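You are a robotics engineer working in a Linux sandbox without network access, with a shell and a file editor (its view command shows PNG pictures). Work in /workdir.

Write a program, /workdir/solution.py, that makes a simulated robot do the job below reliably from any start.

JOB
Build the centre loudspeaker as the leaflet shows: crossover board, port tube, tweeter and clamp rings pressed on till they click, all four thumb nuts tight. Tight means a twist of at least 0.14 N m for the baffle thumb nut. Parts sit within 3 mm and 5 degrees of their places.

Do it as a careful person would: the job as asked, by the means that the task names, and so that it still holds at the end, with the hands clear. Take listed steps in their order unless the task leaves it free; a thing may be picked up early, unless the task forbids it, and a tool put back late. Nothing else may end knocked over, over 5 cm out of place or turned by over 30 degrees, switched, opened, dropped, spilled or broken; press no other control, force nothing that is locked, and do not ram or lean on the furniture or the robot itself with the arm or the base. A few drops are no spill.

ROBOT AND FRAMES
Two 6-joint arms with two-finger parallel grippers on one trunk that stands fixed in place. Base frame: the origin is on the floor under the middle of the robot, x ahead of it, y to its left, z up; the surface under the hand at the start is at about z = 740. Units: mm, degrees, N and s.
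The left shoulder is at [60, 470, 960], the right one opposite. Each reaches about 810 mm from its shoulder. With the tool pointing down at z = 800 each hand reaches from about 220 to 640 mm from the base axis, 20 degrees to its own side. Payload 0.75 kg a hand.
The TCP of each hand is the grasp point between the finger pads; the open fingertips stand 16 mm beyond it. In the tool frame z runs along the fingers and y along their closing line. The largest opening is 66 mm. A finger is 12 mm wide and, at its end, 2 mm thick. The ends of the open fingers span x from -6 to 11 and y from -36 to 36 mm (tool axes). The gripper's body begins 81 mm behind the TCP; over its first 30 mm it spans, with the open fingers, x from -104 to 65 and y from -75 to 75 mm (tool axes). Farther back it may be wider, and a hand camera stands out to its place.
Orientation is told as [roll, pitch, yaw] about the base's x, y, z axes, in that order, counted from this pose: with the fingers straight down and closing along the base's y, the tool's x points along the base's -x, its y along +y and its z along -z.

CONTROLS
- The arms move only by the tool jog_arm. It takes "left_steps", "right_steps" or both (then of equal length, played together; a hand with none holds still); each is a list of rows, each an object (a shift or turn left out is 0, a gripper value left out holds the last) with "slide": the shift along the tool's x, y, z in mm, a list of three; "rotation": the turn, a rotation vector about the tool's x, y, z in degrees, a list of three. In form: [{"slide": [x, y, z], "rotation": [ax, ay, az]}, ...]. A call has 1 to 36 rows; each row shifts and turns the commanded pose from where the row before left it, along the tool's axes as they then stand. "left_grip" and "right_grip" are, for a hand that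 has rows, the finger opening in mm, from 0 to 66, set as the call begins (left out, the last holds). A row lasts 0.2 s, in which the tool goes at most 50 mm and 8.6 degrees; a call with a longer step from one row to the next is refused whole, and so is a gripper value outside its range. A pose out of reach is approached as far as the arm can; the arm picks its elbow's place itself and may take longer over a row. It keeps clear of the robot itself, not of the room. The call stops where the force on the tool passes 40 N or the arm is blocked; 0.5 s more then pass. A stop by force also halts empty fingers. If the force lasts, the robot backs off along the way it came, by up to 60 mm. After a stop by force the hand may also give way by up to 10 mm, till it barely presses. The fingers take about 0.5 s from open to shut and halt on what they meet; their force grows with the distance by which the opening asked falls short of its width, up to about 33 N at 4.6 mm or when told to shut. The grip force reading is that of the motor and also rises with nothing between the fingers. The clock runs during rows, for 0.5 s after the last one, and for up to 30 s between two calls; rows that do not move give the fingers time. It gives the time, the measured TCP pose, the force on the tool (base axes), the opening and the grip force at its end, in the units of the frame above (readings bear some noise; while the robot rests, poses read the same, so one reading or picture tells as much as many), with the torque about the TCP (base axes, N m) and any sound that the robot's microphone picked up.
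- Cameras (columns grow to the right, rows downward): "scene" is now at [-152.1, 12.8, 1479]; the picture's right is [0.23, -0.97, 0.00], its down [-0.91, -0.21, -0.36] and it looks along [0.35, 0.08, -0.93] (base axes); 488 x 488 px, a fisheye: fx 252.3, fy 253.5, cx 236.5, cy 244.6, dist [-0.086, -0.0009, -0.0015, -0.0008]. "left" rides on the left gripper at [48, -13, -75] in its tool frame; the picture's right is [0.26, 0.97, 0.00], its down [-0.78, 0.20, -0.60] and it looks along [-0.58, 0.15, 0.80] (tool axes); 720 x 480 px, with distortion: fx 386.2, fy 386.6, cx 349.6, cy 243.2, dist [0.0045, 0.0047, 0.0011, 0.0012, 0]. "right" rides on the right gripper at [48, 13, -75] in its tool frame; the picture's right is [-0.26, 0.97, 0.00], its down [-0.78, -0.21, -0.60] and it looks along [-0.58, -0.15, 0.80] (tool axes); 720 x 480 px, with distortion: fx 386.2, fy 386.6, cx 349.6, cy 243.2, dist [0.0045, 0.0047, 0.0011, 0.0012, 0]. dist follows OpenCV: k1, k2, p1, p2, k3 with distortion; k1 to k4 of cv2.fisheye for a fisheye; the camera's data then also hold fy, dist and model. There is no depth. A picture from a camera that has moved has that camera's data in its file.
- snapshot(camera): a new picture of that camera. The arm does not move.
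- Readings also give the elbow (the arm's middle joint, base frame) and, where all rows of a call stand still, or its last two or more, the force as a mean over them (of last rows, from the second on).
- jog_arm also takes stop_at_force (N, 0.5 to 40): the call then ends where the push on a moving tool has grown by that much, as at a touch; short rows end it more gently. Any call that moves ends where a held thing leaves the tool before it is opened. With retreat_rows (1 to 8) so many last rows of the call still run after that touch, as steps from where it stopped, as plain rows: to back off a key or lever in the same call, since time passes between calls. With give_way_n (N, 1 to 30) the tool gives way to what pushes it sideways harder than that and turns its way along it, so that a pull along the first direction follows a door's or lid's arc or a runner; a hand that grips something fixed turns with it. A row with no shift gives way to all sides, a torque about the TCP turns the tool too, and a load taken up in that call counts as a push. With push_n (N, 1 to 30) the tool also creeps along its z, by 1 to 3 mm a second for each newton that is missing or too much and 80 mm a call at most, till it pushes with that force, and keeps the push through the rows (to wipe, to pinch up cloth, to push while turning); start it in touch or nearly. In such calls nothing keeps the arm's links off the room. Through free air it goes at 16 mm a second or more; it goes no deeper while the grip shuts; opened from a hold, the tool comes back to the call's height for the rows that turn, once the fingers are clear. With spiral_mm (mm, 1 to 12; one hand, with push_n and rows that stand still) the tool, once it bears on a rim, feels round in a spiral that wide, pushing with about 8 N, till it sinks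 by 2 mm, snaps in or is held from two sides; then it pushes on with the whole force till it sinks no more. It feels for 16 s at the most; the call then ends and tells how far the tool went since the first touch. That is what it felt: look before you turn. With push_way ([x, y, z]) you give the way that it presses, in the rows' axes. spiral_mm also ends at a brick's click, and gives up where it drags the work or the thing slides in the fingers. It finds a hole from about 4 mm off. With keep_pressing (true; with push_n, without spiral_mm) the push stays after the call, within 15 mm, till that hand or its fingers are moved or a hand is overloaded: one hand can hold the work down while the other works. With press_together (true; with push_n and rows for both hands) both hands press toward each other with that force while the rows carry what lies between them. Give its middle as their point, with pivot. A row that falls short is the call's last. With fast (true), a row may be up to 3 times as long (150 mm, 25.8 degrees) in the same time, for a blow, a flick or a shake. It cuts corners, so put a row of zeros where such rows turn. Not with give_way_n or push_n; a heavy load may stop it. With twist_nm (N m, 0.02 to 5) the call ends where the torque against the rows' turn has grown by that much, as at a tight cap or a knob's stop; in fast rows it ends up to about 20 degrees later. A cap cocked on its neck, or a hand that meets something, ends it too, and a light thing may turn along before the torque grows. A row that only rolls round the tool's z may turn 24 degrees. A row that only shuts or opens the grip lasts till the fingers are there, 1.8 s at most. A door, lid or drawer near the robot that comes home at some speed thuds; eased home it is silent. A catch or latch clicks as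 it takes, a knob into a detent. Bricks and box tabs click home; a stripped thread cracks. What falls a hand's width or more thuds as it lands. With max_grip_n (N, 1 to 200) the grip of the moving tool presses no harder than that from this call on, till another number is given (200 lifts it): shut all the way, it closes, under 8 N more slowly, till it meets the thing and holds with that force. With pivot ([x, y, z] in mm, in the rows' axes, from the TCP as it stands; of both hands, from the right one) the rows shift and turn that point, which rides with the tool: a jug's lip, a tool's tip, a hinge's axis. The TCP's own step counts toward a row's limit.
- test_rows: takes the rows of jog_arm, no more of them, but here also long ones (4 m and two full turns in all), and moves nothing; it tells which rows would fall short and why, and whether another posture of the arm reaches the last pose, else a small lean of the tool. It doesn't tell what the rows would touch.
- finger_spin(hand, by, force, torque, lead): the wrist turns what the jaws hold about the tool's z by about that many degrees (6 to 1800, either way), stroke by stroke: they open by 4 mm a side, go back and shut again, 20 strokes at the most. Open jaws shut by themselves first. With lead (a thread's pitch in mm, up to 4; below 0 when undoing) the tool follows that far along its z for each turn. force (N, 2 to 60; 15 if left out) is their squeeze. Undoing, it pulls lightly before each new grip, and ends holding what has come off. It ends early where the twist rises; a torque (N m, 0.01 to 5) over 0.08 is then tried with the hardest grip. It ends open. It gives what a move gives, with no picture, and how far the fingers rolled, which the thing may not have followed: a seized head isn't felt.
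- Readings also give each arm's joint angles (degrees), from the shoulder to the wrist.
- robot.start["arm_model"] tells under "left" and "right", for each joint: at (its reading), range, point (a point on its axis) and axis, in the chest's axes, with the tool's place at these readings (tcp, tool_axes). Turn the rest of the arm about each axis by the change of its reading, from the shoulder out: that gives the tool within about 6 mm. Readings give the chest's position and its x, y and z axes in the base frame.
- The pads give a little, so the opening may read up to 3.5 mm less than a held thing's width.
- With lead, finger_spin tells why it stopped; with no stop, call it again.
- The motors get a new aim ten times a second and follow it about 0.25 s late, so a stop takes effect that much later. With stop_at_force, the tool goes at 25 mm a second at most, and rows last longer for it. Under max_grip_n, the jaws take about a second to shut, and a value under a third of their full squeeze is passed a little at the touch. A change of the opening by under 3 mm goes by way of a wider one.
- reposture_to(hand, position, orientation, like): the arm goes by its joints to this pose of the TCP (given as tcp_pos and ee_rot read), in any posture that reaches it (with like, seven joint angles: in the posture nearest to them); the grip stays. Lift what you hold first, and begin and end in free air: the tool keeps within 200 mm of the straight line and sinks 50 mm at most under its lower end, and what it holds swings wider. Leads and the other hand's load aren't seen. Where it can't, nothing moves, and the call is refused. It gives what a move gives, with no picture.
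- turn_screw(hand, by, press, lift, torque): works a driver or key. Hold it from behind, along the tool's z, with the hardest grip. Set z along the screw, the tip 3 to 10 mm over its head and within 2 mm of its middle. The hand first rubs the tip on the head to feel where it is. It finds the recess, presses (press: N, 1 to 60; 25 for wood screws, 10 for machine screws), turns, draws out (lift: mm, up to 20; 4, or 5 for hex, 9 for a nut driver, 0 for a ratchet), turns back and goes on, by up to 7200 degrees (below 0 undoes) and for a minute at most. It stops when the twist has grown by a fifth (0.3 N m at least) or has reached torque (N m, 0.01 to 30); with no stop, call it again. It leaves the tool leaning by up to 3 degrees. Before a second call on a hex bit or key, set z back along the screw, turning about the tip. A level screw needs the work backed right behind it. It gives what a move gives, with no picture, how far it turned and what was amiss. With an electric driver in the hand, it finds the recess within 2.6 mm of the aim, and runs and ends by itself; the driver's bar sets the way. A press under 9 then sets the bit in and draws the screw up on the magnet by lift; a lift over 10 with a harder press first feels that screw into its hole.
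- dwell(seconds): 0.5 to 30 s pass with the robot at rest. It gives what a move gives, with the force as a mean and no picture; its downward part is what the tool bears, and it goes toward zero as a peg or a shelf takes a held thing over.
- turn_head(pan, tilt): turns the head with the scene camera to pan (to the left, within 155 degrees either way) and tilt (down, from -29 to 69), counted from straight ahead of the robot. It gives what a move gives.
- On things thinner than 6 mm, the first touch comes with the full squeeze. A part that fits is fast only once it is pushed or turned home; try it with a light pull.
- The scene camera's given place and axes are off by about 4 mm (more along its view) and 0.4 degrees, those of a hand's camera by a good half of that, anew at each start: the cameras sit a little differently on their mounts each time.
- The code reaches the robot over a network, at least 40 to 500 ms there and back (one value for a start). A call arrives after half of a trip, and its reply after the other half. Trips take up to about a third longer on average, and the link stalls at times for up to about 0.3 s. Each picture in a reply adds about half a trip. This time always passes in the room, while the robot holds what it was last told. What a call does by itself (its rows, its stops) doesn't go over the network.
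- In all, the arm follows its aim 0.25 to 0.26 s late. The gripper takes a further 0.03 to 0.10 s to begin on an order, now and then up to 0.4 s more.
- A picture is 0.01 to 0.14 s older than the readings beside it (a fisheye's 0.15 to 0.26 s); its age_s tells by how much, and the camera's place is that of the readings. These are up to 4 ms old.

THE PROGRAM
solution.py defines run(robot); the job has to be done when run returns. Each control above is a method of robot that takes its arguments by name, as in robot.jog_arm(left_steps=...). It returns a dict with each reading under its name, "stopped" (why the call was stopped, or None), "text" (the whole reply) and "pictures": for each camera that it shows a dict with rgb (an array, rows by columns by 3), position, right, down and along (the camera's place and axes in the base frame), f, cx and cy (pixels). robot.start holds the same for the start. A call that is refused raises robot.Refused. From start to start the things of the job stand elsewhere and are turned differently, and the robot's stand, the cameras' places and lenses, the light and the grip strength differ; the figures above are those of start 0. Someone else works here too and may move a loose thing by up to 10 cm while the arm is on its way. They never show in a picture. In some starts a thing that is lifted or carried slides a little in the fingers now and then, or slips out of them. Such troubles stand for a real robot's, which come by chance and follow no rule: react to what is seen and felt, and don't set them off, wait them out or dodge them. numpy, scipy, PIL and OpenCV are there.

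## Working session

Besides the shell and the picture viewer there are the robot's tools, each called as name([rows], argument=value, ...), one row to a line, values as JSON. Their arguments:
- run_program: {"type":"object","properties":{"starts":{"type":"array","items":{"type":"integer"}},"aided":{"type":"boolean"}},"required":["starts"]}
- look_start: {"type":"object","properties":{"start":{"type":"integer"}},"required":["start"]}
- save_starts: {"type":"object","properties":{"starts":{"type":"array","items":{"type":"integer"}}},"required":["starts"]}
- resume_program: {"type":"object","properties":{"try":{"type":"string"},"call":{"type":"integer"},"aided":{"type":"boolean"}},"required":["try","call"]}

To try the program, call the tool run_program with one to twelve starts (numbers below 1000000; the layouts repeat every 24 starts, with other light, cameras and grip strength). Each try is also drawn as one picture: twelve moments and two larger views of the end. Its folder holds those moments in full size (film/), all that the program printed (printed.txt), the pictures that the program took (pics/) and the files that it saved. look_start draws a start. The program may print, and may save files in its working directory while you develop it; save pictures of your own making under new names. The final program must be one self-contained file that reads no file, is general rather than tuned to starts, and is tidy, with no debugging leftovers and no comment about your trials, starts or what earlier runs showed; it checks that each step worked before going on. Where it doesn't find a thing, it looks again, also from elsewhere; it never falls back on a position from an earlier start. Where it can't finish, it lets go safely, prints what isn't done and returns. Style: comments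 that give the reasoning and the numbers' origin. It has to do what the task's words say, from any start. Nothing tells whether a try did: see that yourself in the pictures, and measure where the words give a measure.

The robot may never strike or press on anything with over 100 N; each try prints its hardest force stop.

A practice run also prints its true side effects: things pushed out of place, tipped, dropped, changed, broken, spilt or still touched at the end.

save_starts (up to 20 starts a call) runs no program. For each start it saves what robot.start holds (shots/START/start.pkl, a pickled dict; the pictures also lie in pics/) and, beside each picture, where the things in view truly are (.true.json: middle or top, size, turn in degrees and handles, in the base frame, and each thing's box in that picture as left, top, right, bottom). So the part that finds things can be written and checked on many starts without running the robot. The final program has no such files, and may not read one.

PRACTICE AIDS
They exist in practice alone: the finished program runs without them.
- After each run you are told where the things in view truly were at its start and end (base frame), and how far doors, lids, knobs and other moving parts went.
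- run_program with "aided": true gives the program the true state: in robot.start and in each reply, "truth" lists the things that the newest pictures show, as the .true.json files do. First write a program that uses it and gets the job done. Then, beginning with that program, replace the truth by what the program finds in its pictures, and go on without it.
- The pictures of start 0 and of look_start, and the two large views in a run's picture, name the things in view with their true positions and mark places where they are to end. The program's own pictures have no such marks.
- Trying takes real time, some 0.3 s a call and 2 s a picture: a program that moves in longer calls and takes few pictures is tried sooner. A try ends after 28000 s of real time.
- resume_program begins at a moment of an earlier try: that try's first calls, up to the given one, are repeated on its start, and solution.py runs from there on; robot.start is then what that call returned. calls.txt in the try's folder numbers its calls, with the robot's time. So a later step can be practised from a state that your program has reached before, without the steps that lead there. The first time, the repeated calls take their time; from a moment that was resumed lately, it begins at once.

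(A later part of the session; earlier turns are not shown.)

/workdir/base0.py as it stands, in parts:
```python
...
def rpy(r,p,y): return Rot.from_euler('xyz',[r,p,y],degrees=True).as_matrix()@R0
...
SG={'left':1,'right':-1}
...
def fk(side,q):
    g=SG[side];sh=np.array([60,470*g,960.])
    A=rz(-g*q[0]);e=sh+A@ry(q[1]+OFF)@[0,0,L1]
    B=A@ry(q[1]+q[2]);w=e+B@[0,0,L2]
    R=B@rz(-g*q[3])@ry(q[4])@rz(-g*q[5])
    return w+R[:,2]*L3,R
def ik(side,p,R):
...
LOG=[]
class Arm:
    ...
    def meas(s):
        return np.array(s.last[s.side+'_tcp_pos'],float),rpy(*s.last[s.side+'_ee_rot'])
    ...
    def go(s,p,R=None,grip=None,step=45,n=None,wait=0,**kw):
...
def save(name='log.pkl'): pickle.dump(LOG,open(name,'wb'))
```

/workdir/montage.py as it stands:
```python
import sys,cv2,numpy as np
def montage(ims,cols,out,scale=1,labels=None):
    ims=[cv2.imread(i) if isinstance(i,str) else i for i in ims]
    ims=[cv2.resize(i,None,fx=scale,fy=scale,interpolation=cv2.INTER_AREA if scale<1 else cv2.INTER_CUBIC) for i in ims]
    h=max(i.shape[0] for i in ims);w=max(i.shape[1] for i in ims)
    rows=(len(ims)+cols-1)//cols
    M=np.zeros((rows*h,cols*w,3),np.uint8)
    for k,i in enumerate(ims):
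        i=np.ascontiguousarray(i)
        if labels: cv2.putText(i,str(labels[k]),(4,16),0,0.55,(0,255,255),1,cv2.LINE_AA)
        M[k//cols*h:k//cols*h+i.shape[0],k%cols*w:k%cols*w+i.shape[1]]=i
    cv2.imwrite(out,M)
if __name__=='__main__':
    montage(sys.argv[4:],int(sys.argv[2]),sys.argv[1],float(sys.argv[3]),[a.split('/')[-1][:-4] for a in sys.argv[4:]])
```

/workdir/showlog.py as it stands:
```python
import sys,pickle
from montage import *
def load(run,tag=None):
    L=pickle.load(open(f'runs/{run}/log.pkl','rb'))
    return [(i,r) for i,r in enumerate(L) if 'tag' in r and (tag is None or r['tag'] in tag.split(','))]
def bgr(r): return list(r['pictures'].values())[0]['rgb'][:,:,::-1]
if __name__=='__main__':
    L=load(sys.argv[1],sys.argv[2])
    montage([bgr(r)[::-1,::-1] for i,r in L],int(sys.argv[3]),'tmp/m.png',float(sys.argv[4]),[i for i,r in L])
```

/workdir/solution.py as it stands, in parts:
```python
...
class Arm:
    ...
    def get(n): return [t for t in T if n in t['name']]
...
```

View /workdir/tmp/m.png

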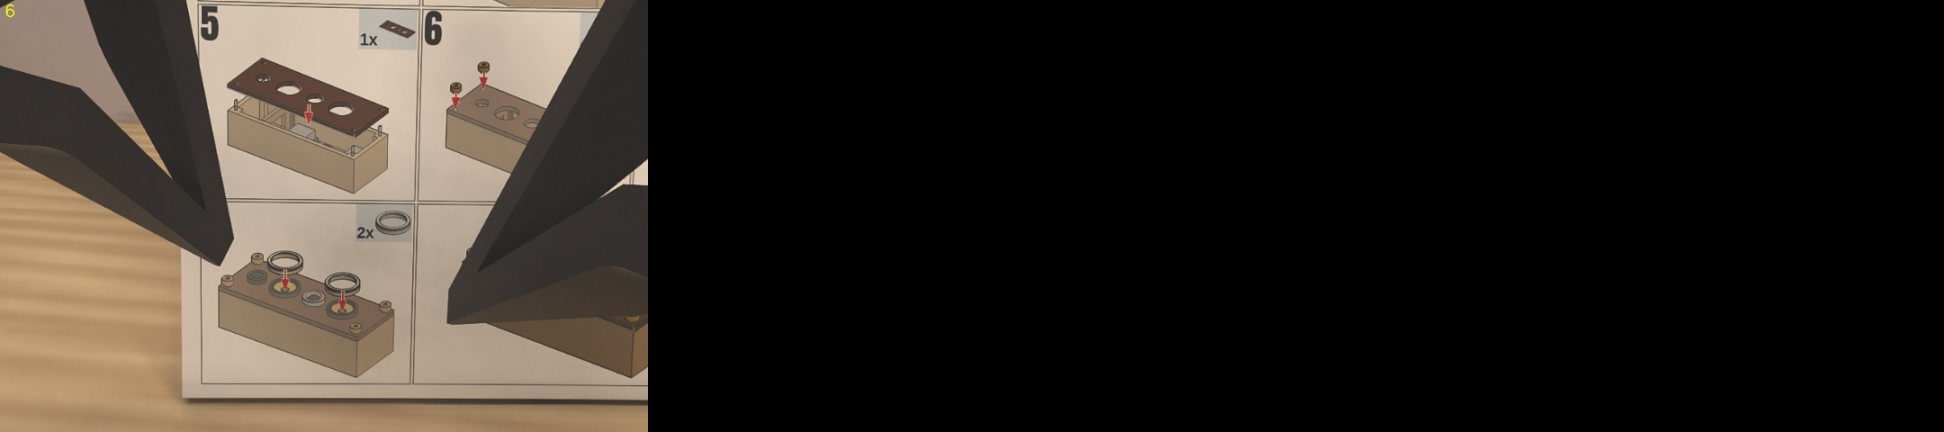

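```bash
cd /workdir; python3 showlog.py 005_start15 cab 3 0.9; cp tmp/m.png tmp/m1.png; python3 showlog.py 005_start15 baffle,brace,board 3 0.85; head -30 runs/005_start15/printed.txt | cut -c1-200
```

```text
unreachable [ 722.90453397  210.27883812 1016.11202451] None
unreachable [ 722.90453397  115.27883812 1016.11202451] None
unreachable [ 722.90453397   20.27883812 1016.11202451] None
left cmd [ 400.  250. 1000.] err [-1.4 -4.4 -6.7] [ 0.4  1.1 -0. ] q [32.9  9.6 89.3 -0.  81.2 32.9] dq [ 0.49  1.19 -0.34  0.27  0.28  0.45] F [11.7, -7.7, 2.7] gap 66.1 stop None t 1.7 real 1.0
unreachable [ 722.90453397  -70.27883812 1016.11202451] None
right cmd [ 400. -250. 1000.] err [-0.2  3.7  8.8] [ 0.5 -0.6 -0.1] q [32.9  9.6 89.3  0.  81.2 32.9] dq [ 0.41 -0.4  -1.15  0.09  0.77  0.5 ] F [2.7, 1.0, 5.2] gap 66.2 stop None t 2.9 real 0.8
unreachable [672.90453397 210.27883812 936.11202451] None
unreachable [672.90453397 115.27883812 936.11202451] None
unreachable [672.90453397  20.27883812 936.11202451] None
left cmd [ 400.  250. 1000.] err [-1.7 -3.6 -7. ] [ 0.3  1.1 -0. ] q [32.9  9.6 89.3 -0.  81.2 32.9] dq [ 0.38  1.04 -0.06  0.36  0.11  0.32] F [9.7, -7.6, 1.8] gap 66.1 stop None t 3.9 real 0.7
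unreachable [672.90453397 -70.27883812 936.11202451] None
right cmd [ 400. -250. 1000.] err [-0.1  3.3  7.2] [ 0.5 -0.5 -0.1] q [32.9  9.6 89.3  0.  81.2 32.9] dq [ 0.33 -0.33 -0.94  0.14  0.57  0.41] F [0.7, 1.1, 4.9] gap 66.2 stop None t 4.9 real 0.7
left cmd [622.9 210.3 856.1] err [-4.  -1.8  2.4] [-0.8  0.8  0. ] q [ 28.   47.9  56.7 -12.2  56.4  18.1] dq [-0.   -0.66  0.59  1.26  0.31 -0.37] F [-16.0, 7.5, 1.7] gap 66.1 stop None t 7.3 real 1.
snap leaflet 1.1
unreachable [622.90453397 115.27883812 856.11202451] None
unreachable [622.90453397  20.27883812 856.11202451] None
left cmd [ 400.  250. 1000.] err [ 7.8 -0.7 -3.4] [-0.1  0.3  0. ] q [32.9  9.6 89.3 -0.  81.2 32.9] dq [-0.63  1.55 -1.48  0.25  0.13 -0.66] F [11.2, -6.2, 2.1] gap 66.1 stop None t 9.7 real 1.2
unreachable [622.90453397 -70.27883812 856.11202451] None
right cmd [ 400. -250. 1000.] err [-0.2  2.8  5.8] [ 0.4 -0.3 -0.2] q [32.9  9.6 89.3  0.  81.2 32.9] dq [ 0.26 -0.21 -0.83  0.17  0.57  0.44] F [-1.7, -0.4, 2.6] gap 66.2 stop None t 10.8 real 0.5
left cmd [447.4 200.2 885.6] err [-0.8  0.9  1.7] [-0.6  0.3  0.2] q [34.9 28.  83.8 -0.  68.2 19.9] dq [-0.29 -0.4   0.32  0.64 -0.03 -0.33] F [-9.7, 7.3, 0.9] gap 66.1 stop None t 12.6 real 1.3
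snap cab 1.1
left cmd [447.4 110.2 885.6] err [-2.5  2.5  1.2] [-0.8  0.  -0. ] q [42.9 39.5 63.7 -0.  76.8 27.9] dq [-0.25 -1.29  2.09  0.64 -1.34 -0.41] F [-12.7, 11.8, -1.9] gap 66.1 stop None t 14.6 real 1.0
snap cab 0.9
unreachable [447.35046411  20.21746383 885.55772062] None
unreachable [447.35046411 -59.78253617 885.55772062] None
left cmd [448.3 202.  885.6] err [ -1.2  -2.  -10.7] [0.5 1.5 0. ] q [ 34.6  28.   83.9  -0.   68.2 -25.4] dq [ 0.12  1.79 -0.85  0.42  0.57 -0.03] F [12.8, -9.9, -1.0] gap 66.1 stop None t 17.5 real 
snap cab 1.0
left cmd [448.3 112.  885.6] err [-0.3  0.2  5. ] [-0.4  0.1  0.1] q [ 42.7  39.3  64.   -0.   76.7 -17.3] dq [-0.14 -0.5  -0.09  0.39  0.39 -0.12] F [-13.6, 11.8, -2.3] gap 66.1 stop None t 19.5 real
snap cab 0.9
unreachable [448.28026536  22.02727494 885.55772062] None
```

View /workdir/tmp/m1.png

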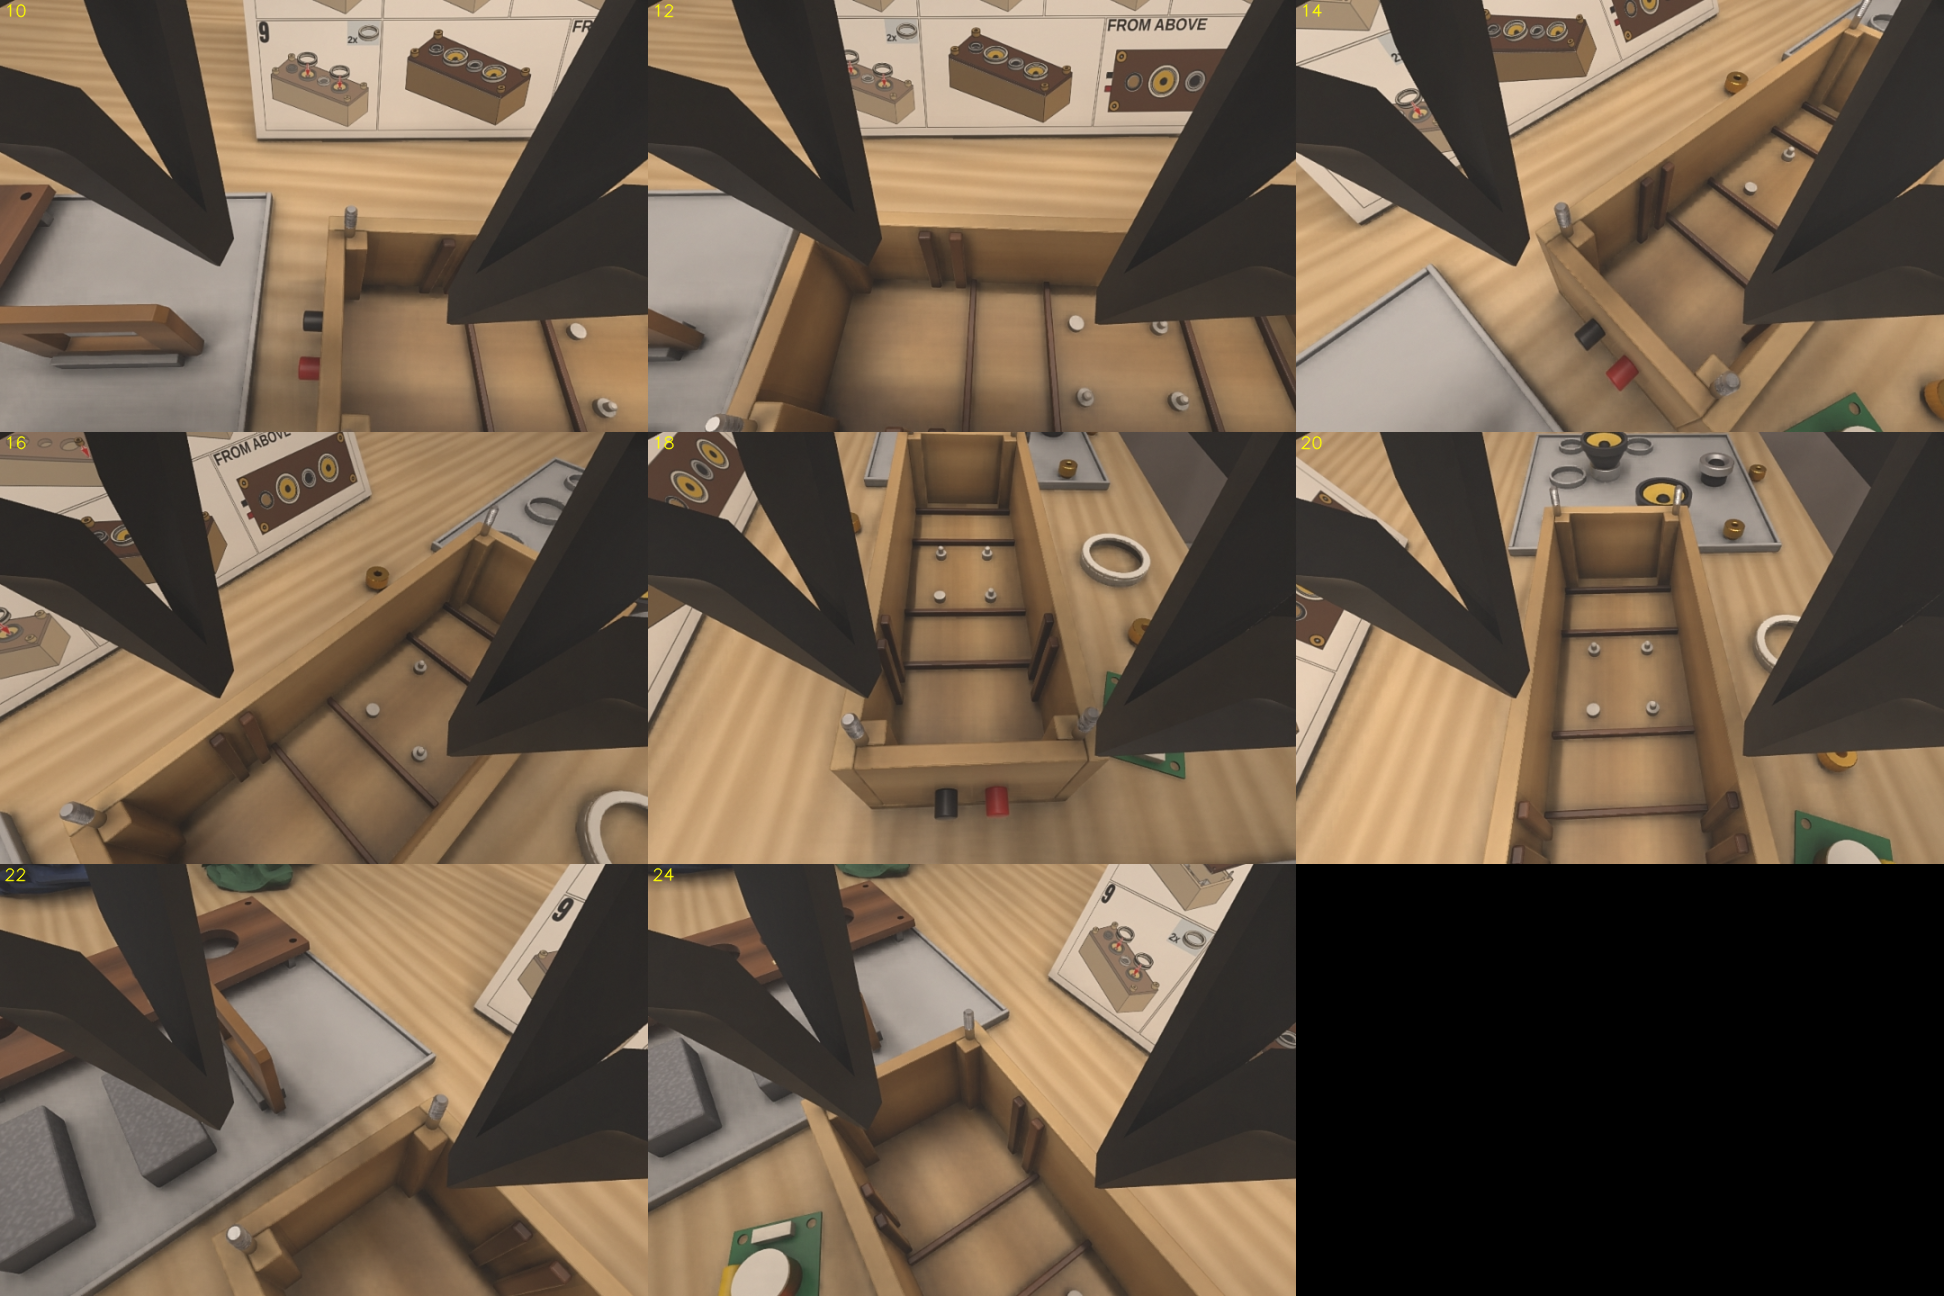

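View /workdir/tmp/m.png

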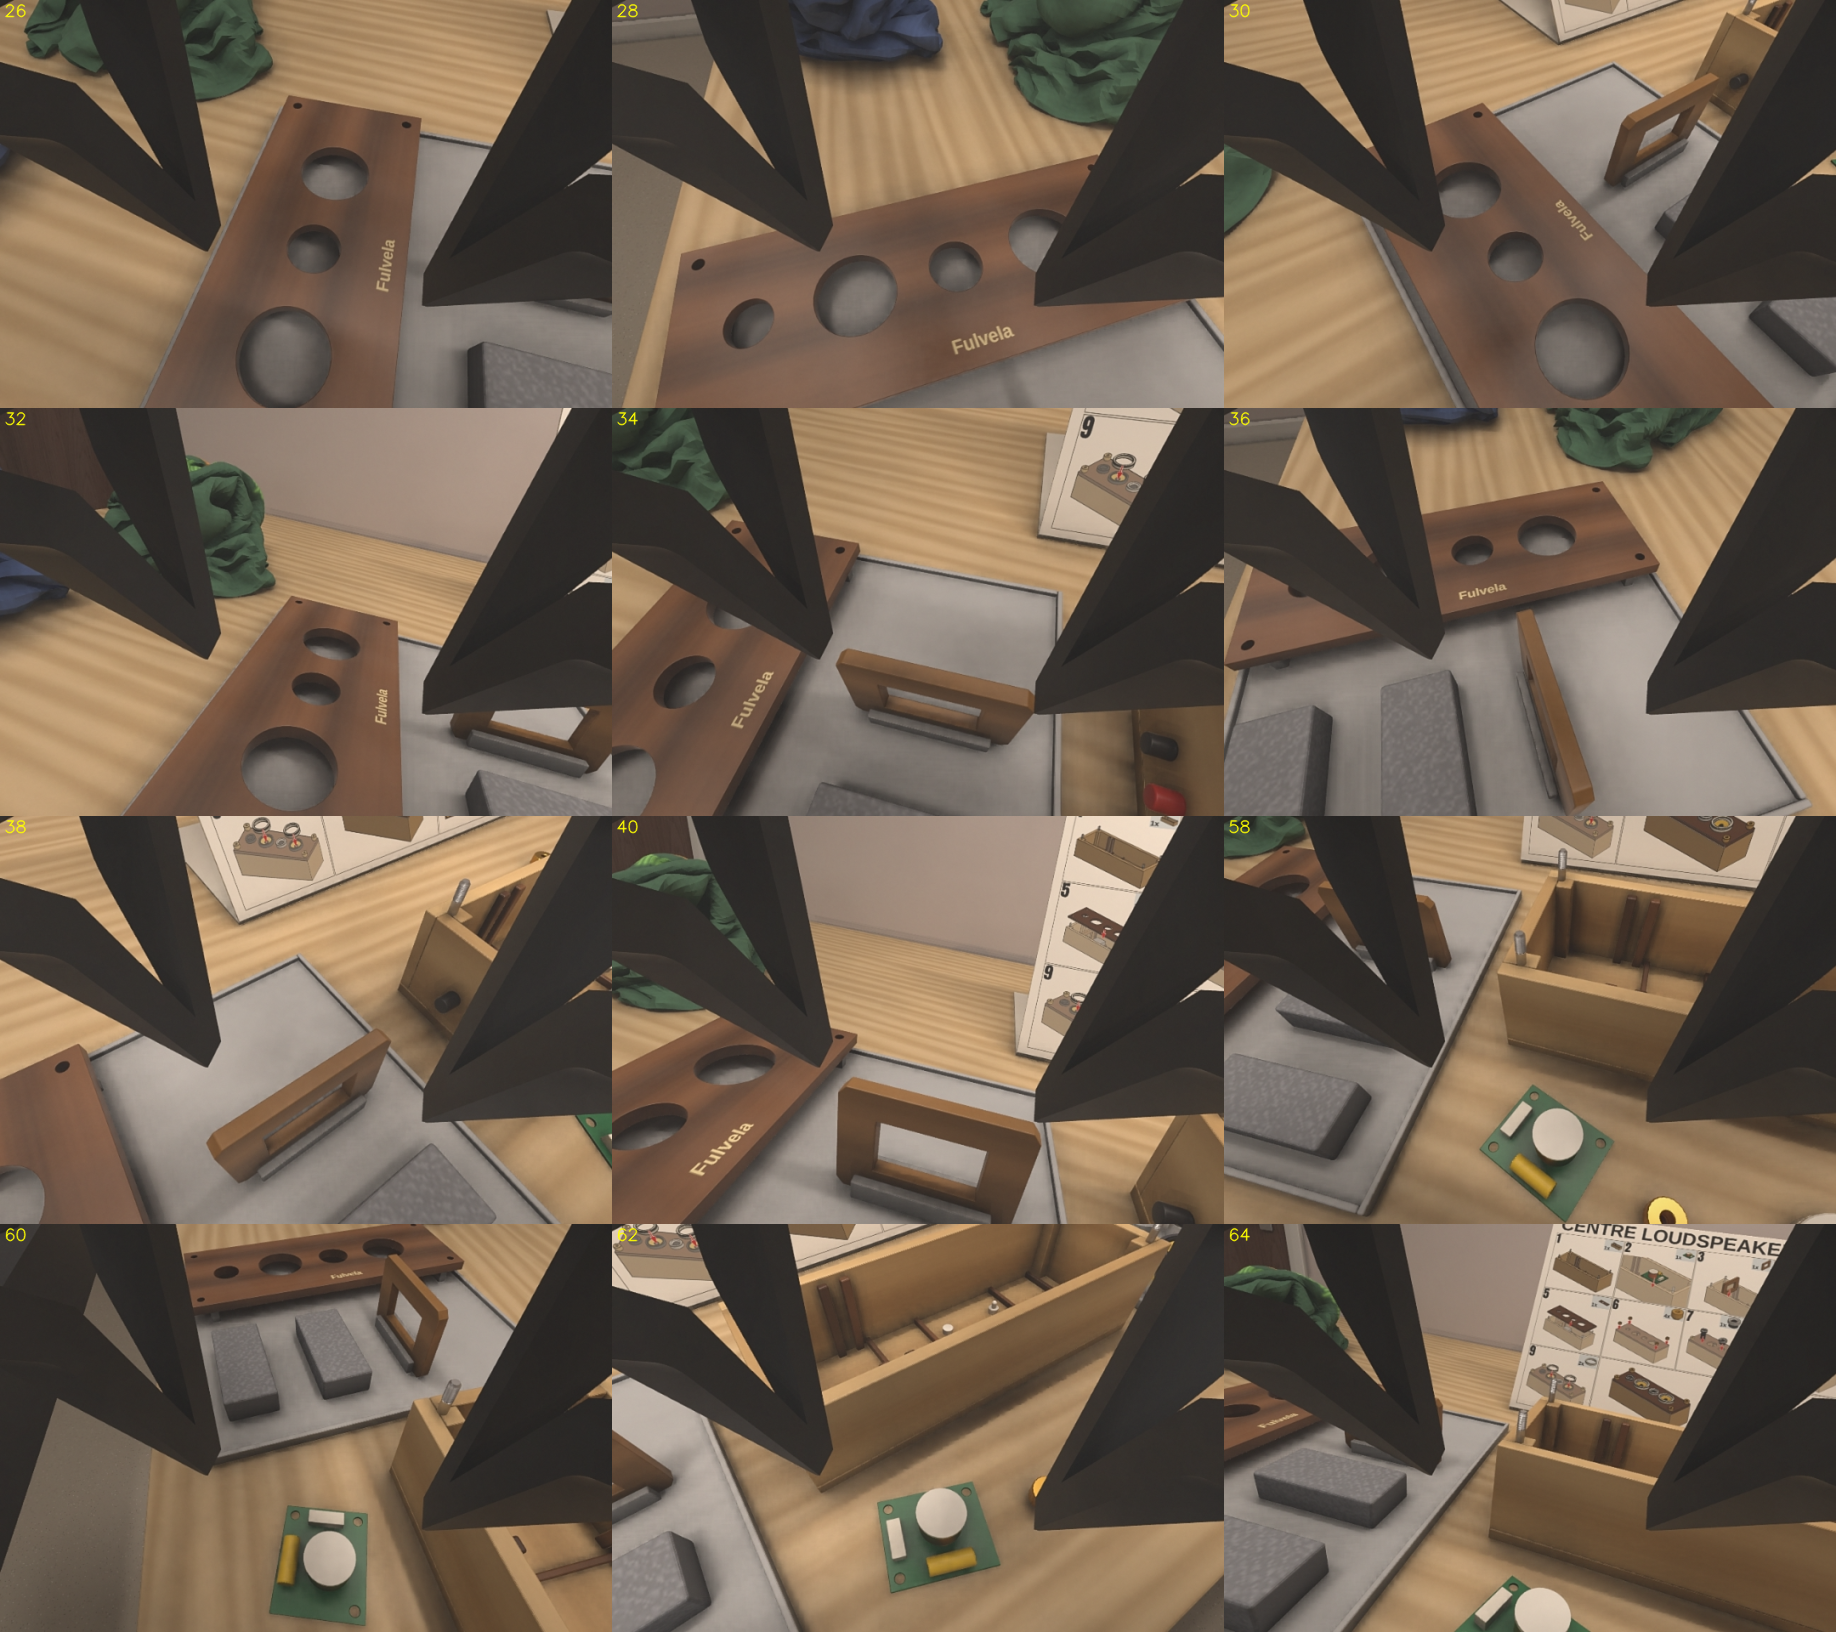

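```bash
cd /workdir; cat > t1.py <<'E'
from showlog import *
ims=[];lab=[]
for run in ('005_start15','005_start12','005_start8'):
  seen={}
  for i,r in load(run,'woofer,tweeter,tube,ring,nut'):
    tag=r['tag']
    if abs(r['read']['right_ee_rot'][1])<20 and not (tag=='nut' and run!='005_start15'): continue
    best=None
    for t in r['truth']:
        if tag in t['name']:
            p=r['pictures']['right'];d=np.array(t['centre'])-p['position']
            u=p['cx']+p['f']*(d@p['right'])/(d@p['along']);v=p['cy']+p['f']*(d@p['down'])/(d@p['along'])
            if best is None or np.linalg.norm(d)<best[0]: best=(np.linalg.norm(d),u,v,t)
    if tag=='nut' and abs(r['read']['right_ee_rot'][1])<20 and best[3]['tilt']==0: continue
    u=int(np.clip(best[1],100,620));v=int(np.clip(best[2],100,380))
    ims.append(bgr(r)[v-100:v+100,u-100:u+100][::-1,::-1]);lab.append(f"{run[-2:]} {i} {tag} T{best[3]['tilt']}")
montage(ims,6,'tmp/m.png',1.5,lab)
E
python3 t1.py
```

```text
Traceback (most recent call last):
  File "/workdir/t1.py", line 14, in <module>
    if tag=='nut' and abs(r['read']['right_ee_rot'][1])<20 and best[3]['tilt']==0: continue
                                                               ~~~~^^^
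TypeError: 'NoneType' object is not subscriptable
```

View /workdir/tmp/m.png

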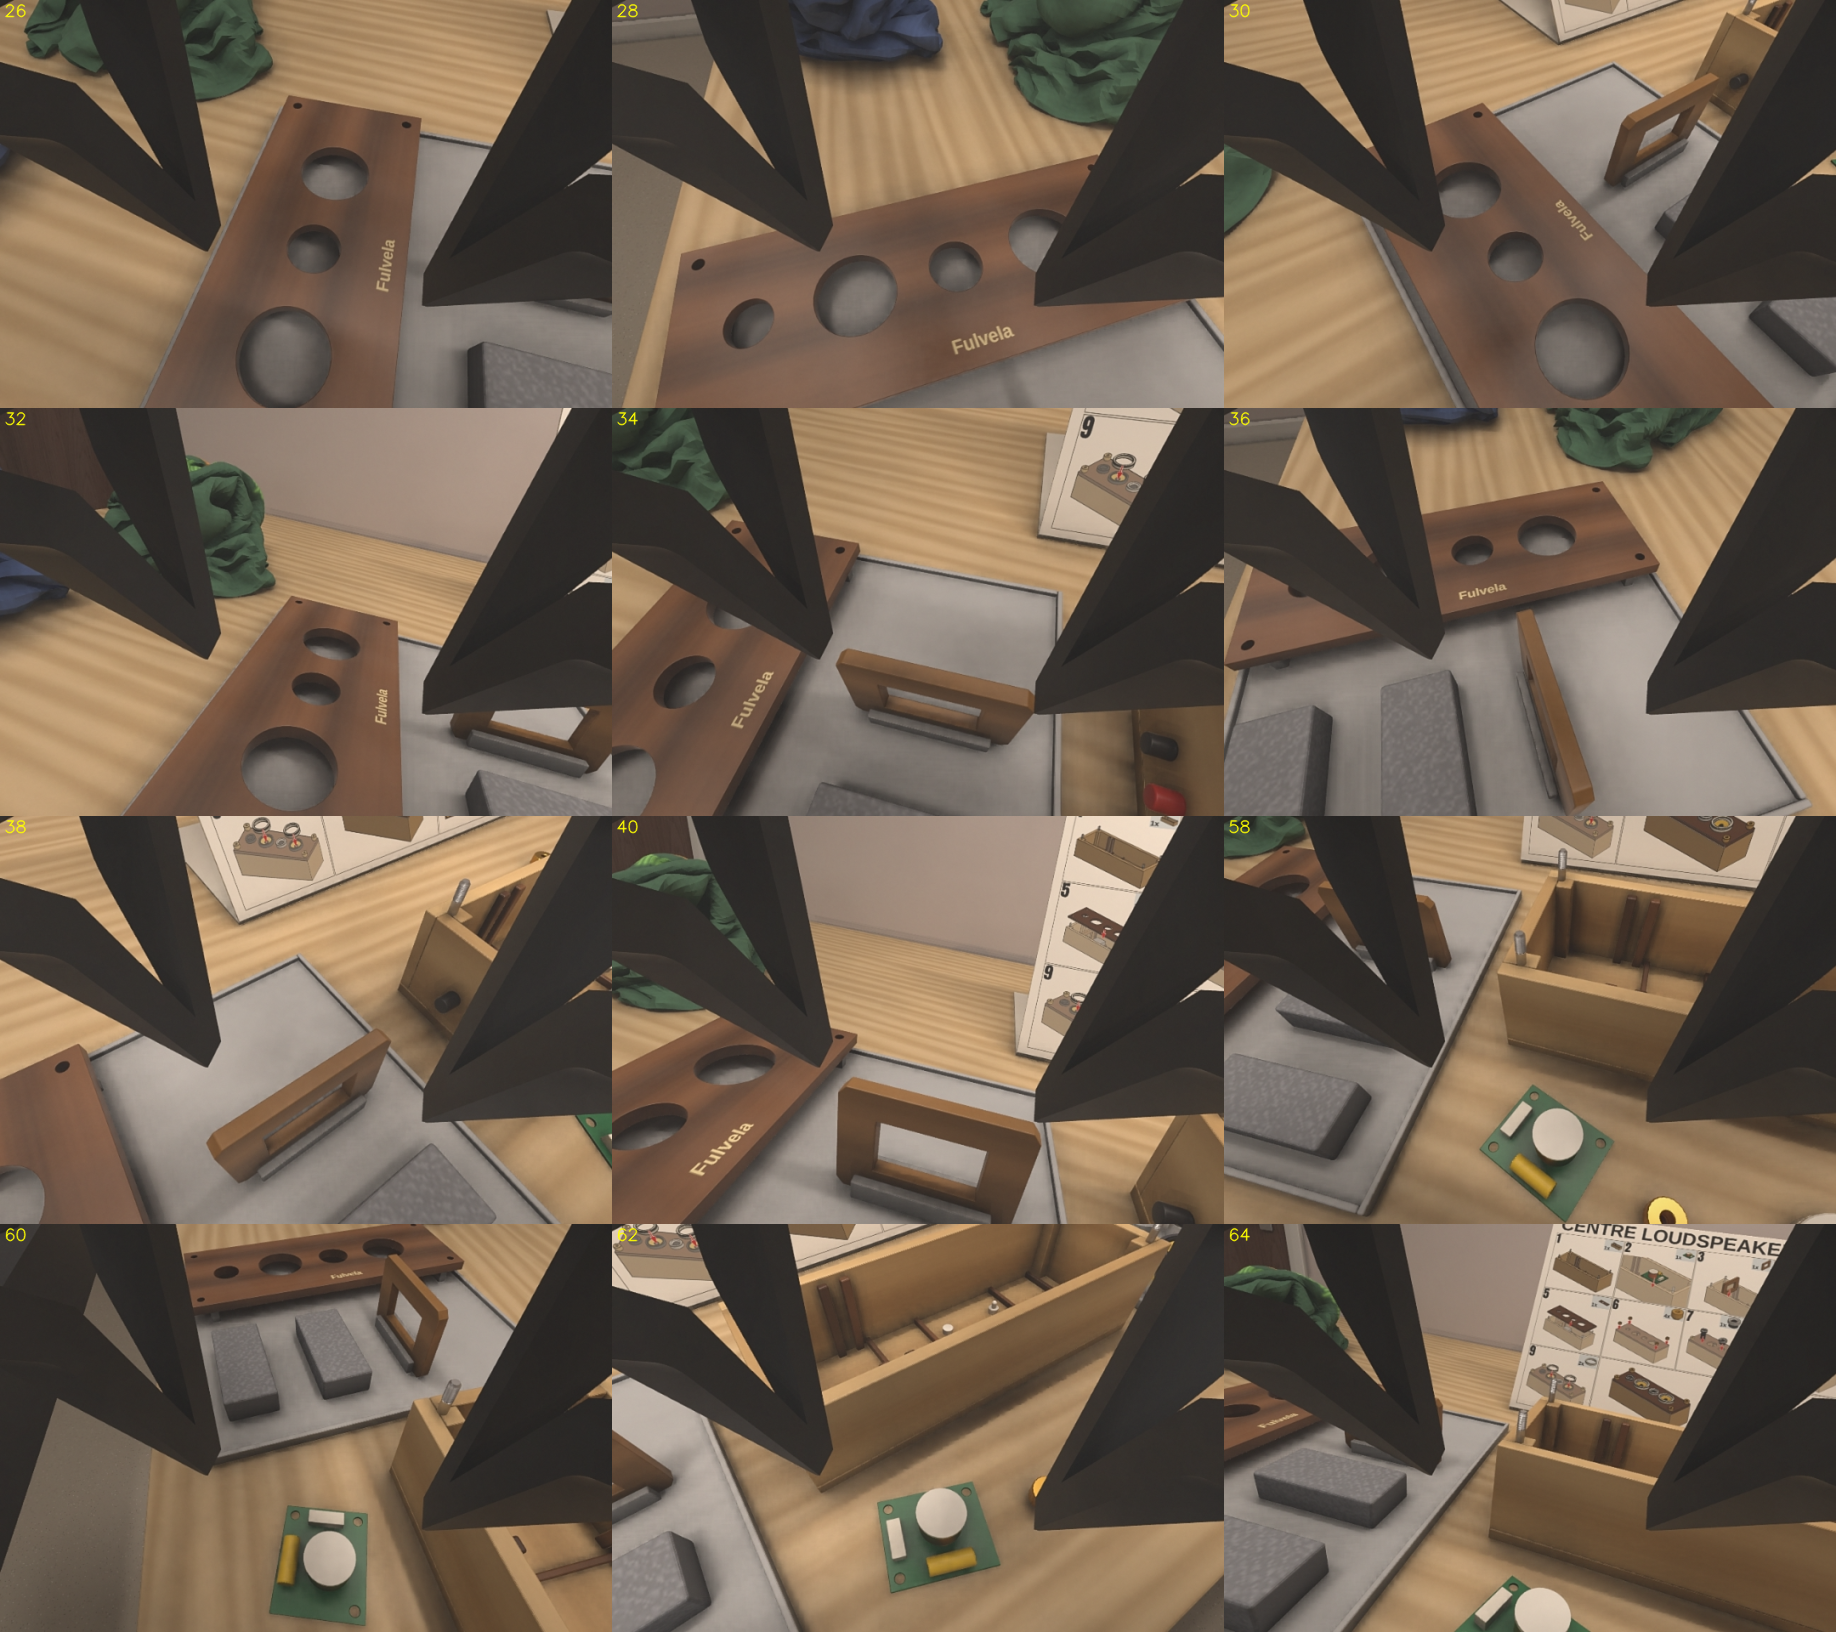

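```bash
cd /workdir; sed -i "s/^    if tag=='nut' and abs/    if best is None: continue\n    if tag=='nut' and abs/" t1.py; rm tmp/m.png; python3 t1.py
```

```text
(no output)
```

View /workdir/tmp/m.png

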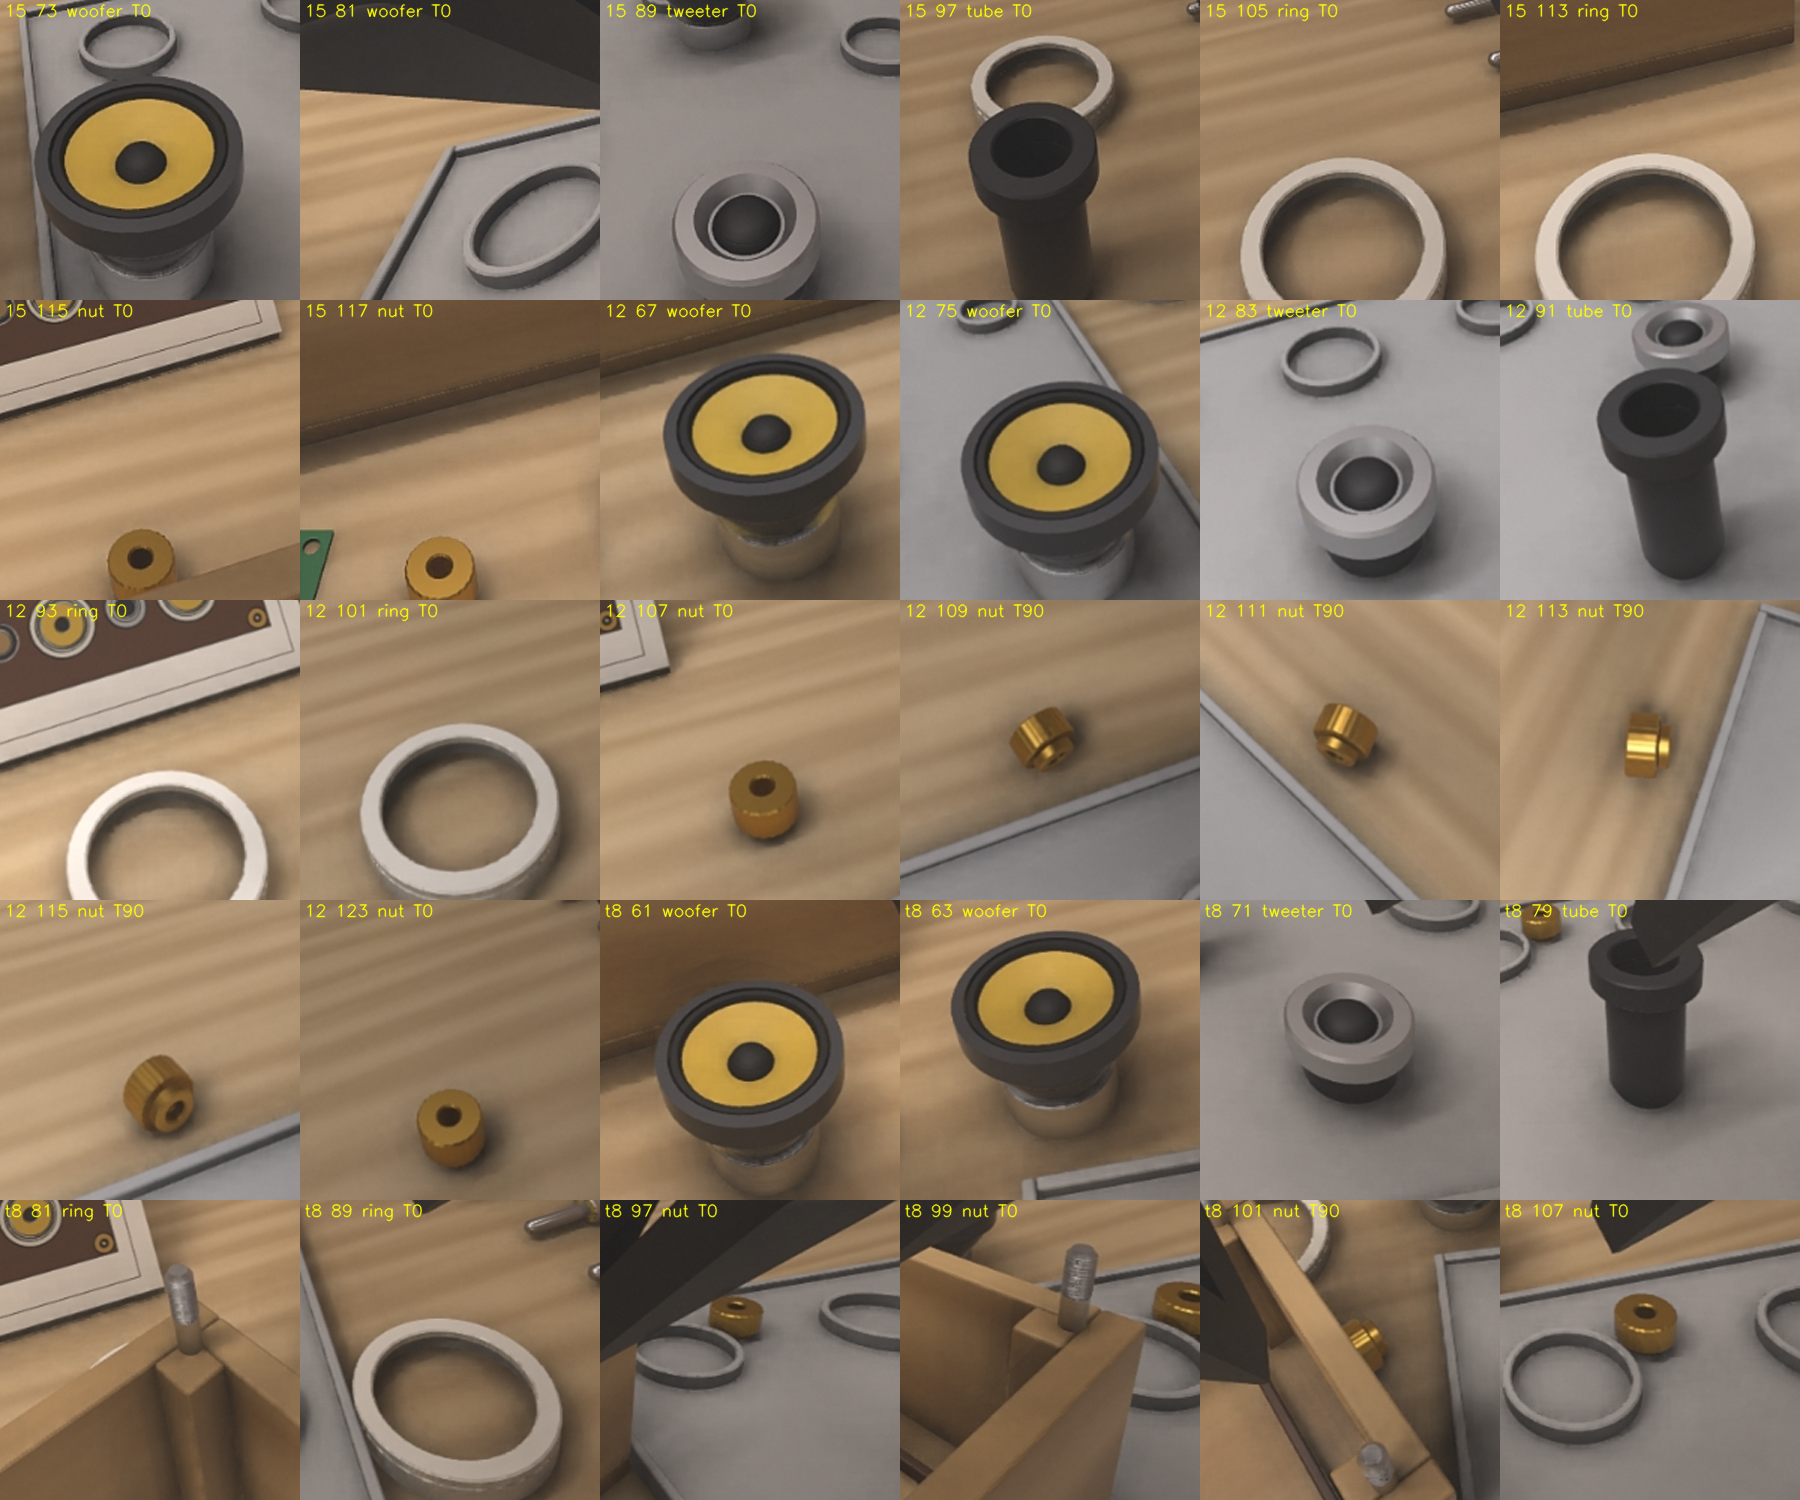

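```bash
cd /workdir; cat >> base0.py <<'E'
def jac(side,q):
    p,R=fk(side,q);J=np.zeros((6,6))
    for j in range(6):
        d=np.zeros(6);d[j]=0.01;p2,R2=fk(side,q+d)
        J[:3,j]=(p2-p)/np.radians(0.01)/1000;J[3:,j]=Rot.from_matrix(R2@R.T).as_rotvec()/np.radians(0.01)
    return J
def tau(side,r):
    q=np.array(r[side+'_joint angles'])[[0,1,3,4,5,6]]
    return jac(side,q).T@np.r_[r[side+'_force'],r[side+'_moment']]
def goq(s,qs,tag='',**kw):
    rows=[]
    for q in qs:
        p,R=fk(s.side,q)
        rows.append(dict(slide=(s.R.T@(p-s.p)).tolist(),rotation=Rot.from_matrix(s.R.T@R).as_rotvec(degrees=True).tolist()))
        s.p,s.R=p,R
    s.last=s.r.jog_arm(**{s.side+'_steps':rows},**kw)
    show(s,tag,q)
def show(s,tag,q):
    m,Rm=s.meas()
    LOG.append(dict(s.last,cmd=(s.p,s.R),side=s.side,note=tag))
    print(tag,'q',q.round(1),'dq',(ik(s.side,m,Rm)-q).round(2),'tau',tau(s.side,s.last).round(2),'err',(m-s.p).round(1),'t',s.last['time'],s.last['stopped'] or '')
E
python3 -c "
from base0 import *
for run in ('005_start15','005_start12'):
  L=pickle.load(open(f'runs/{run}/log.pkl','rb'))
  for side in SG:
    D=[];T=[];Q=[]
    for r in L:
      if r.get('side')==side:
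        q=ik(side,np.array(r[side+'_tcp_pos']),rpy(*r[side+'_ee_rot']));qc=ik(side,*r['cmd'])
        if q is None or np.abs(q-qc).max()>2.6 or q[4]<25: continue
        D.append(q-qc);T.append(tau(side,r));Q.append(q)
    D=np.array(D);T=np.array(T)
    for j in range(6):
      a=np.polyfit(D[:,j],T[:,j],1);print(run,side,j,'kp/rad %.0f'%(a[0]*57.3),'off %.2f'%a[1],'res %.2f'%np.std(T[:,j]-np.polyval(a,D[:,j])),'dq range',np.percentile(D[:,j],[5,95]).round(2),'tau',np.percentile(T[:,j],[5,95]).round(2))
"
cat base0.py > solution.py; cat >> solution.py <<'E'
def run(robot):
    LOG.append(robot.start)
    A=Arm(robot,'left')
    A.go([420,150,930],rpy(0,0,-30))
    q=ik('left',A.p,A.R)
    for i in range(3): goq(A,[q],'still')
    for i in range(3):
        A.last=robot.dwell(seconds=3); show(A,'dwell',q)
    for sg in (1,-1,1):
        for i in range(12):
            q=q+sg*0.4*np.array([1,1,1,1,1,1]); goq(A,[q],'step%+d'%sg)
        goq(A,[q]*3,'still')
        goq(A,[q]*10,'still')
    for amp in (0.5,1,1.5):
      for hold in (1,2):
        for sg in (1,-1):
            goq(A,[q-sg*1.5,q-sg*3,q-sg*3,q-sg*1.5,q],'approach')
            w=np.array([0.3,1.2,1,0.5,0.6,0.5])*amp
            goq(A,[q+w*(-1)**k*(1-k/12) for k in range(12) for h in range(hold)]+[q],'dither %s %s'%(amp,hold))
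    save()
E
```

```text
005_start15 left 0 kp/rad 16 off 0.03 res 0.20 dq range [-0.39  0.37] tau [-0.33  0.37]
005_start15 left 1 kp/rad -32 off 0.43 res 0.63 dq range [-1.23  1.49] tau [-0.61  2.08]
005_start15 left 2 kp/rad 225 off -0.74 res 2.61 dq range [-0.88  1.28] tau [-4.31  5.12]
005_start15 left 3 kp/rad 7 off -0.08 res 0.14 dq range [-0.29  1.35] tau [-0.26  0.24]
005_start15 left 4 kp/rad -101 off -0.19 res 2.19 dq range [-0.83  0.48] tau [-2.86  3.37]
005_start15 left 5 kp/rad 2 off 0.01 res 0.05 dq range [-1.21  0.32] tau [-0.06  0.09]
005_start15 right 0 kp/rad 24 off -0.02 res 0.81 dq range [-0.09  0.39] tau [-1.39  0.87]
005_start15 right 1 kp/rad -20 off 0.64 res 1.28 dq range [-0.98  1.52] tau [-1.72  2.71]
005_start15 right 2 kp/rad 171 off 1.58 res 2.73 dq range [-1.12  1.05] tau [-4.19  6.05]
005_start15 right 3 kp/rad 1 off -0.01 res 0.22 dq range [-0.69  0.98] tau [-0.37  0.37]
005_start15 right 4 kp/rad -101 off 1.13 res 2.09 dq range [-0.58  0.74] tau [-2.57  4.39]
005_start15 right 5 kp/rad 2 off 0.00 res 0.03 dq range [-0.58  0.75] tau [-0.05  0.05]
005_start12 left 0 kp/rad 23 off -0.00 res 0.38 dq range [-0.58  0.31] tau [-0.71  0.55]
005_start12 left 1 kp/rad -45 off 0.93 res 0.94 dq range [-1.05  1.47] tau [-0.7   3.02]
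005_start12 left 2 kp/rad 121 off 0.01 res 4.11 dq range [-0.87  1.21] tau [-4.8   6.18]
005_start12 left 3 kp/rad 3 off -0.03 res 0.21 dq range [-0.38  1.25] tau [-0.41  0.24]
005_start12 left 4 kp/rad 72 off 0.09 res 2.88 dq range [-0.55  0.85] tau [-3.44  4.74]
005_start12 left 5 kp/rad -1 off -0.01 res 0.03 dq range [-1.07  0.36] tau [-0.05  0.05]
005_start12 right 0 kp/rad 16 off 0.08 res 0.47 dq range [-0.43  0.54] tau [-0.49  0.83]
005_start12 right 1 kp/rad -17 off 0.72 res 0.96 dq range [-1.25  1.58] tau [-0.95  2.11]
005_start12 right 2 kp/rad 78 off 0.54 res 3.20 dq range [-0.54  1.84] tau [-3.98  5.38]
005_start12 right 3 kp/rad 9 off -0.01 res 0.14 dq range [-0.77  0.55] tau [-0.28  0.23]
005_start12 right 4 kp/rad -50 off 0.46 res 2.32 dq range [-0.74  0.51] tau [-2.49  4.07]
005_start12 right 5 kp/rad 3 off -0.01 res 0.04 dq range [-0.32  1.16] tau [-0.06  0.1 ]
```

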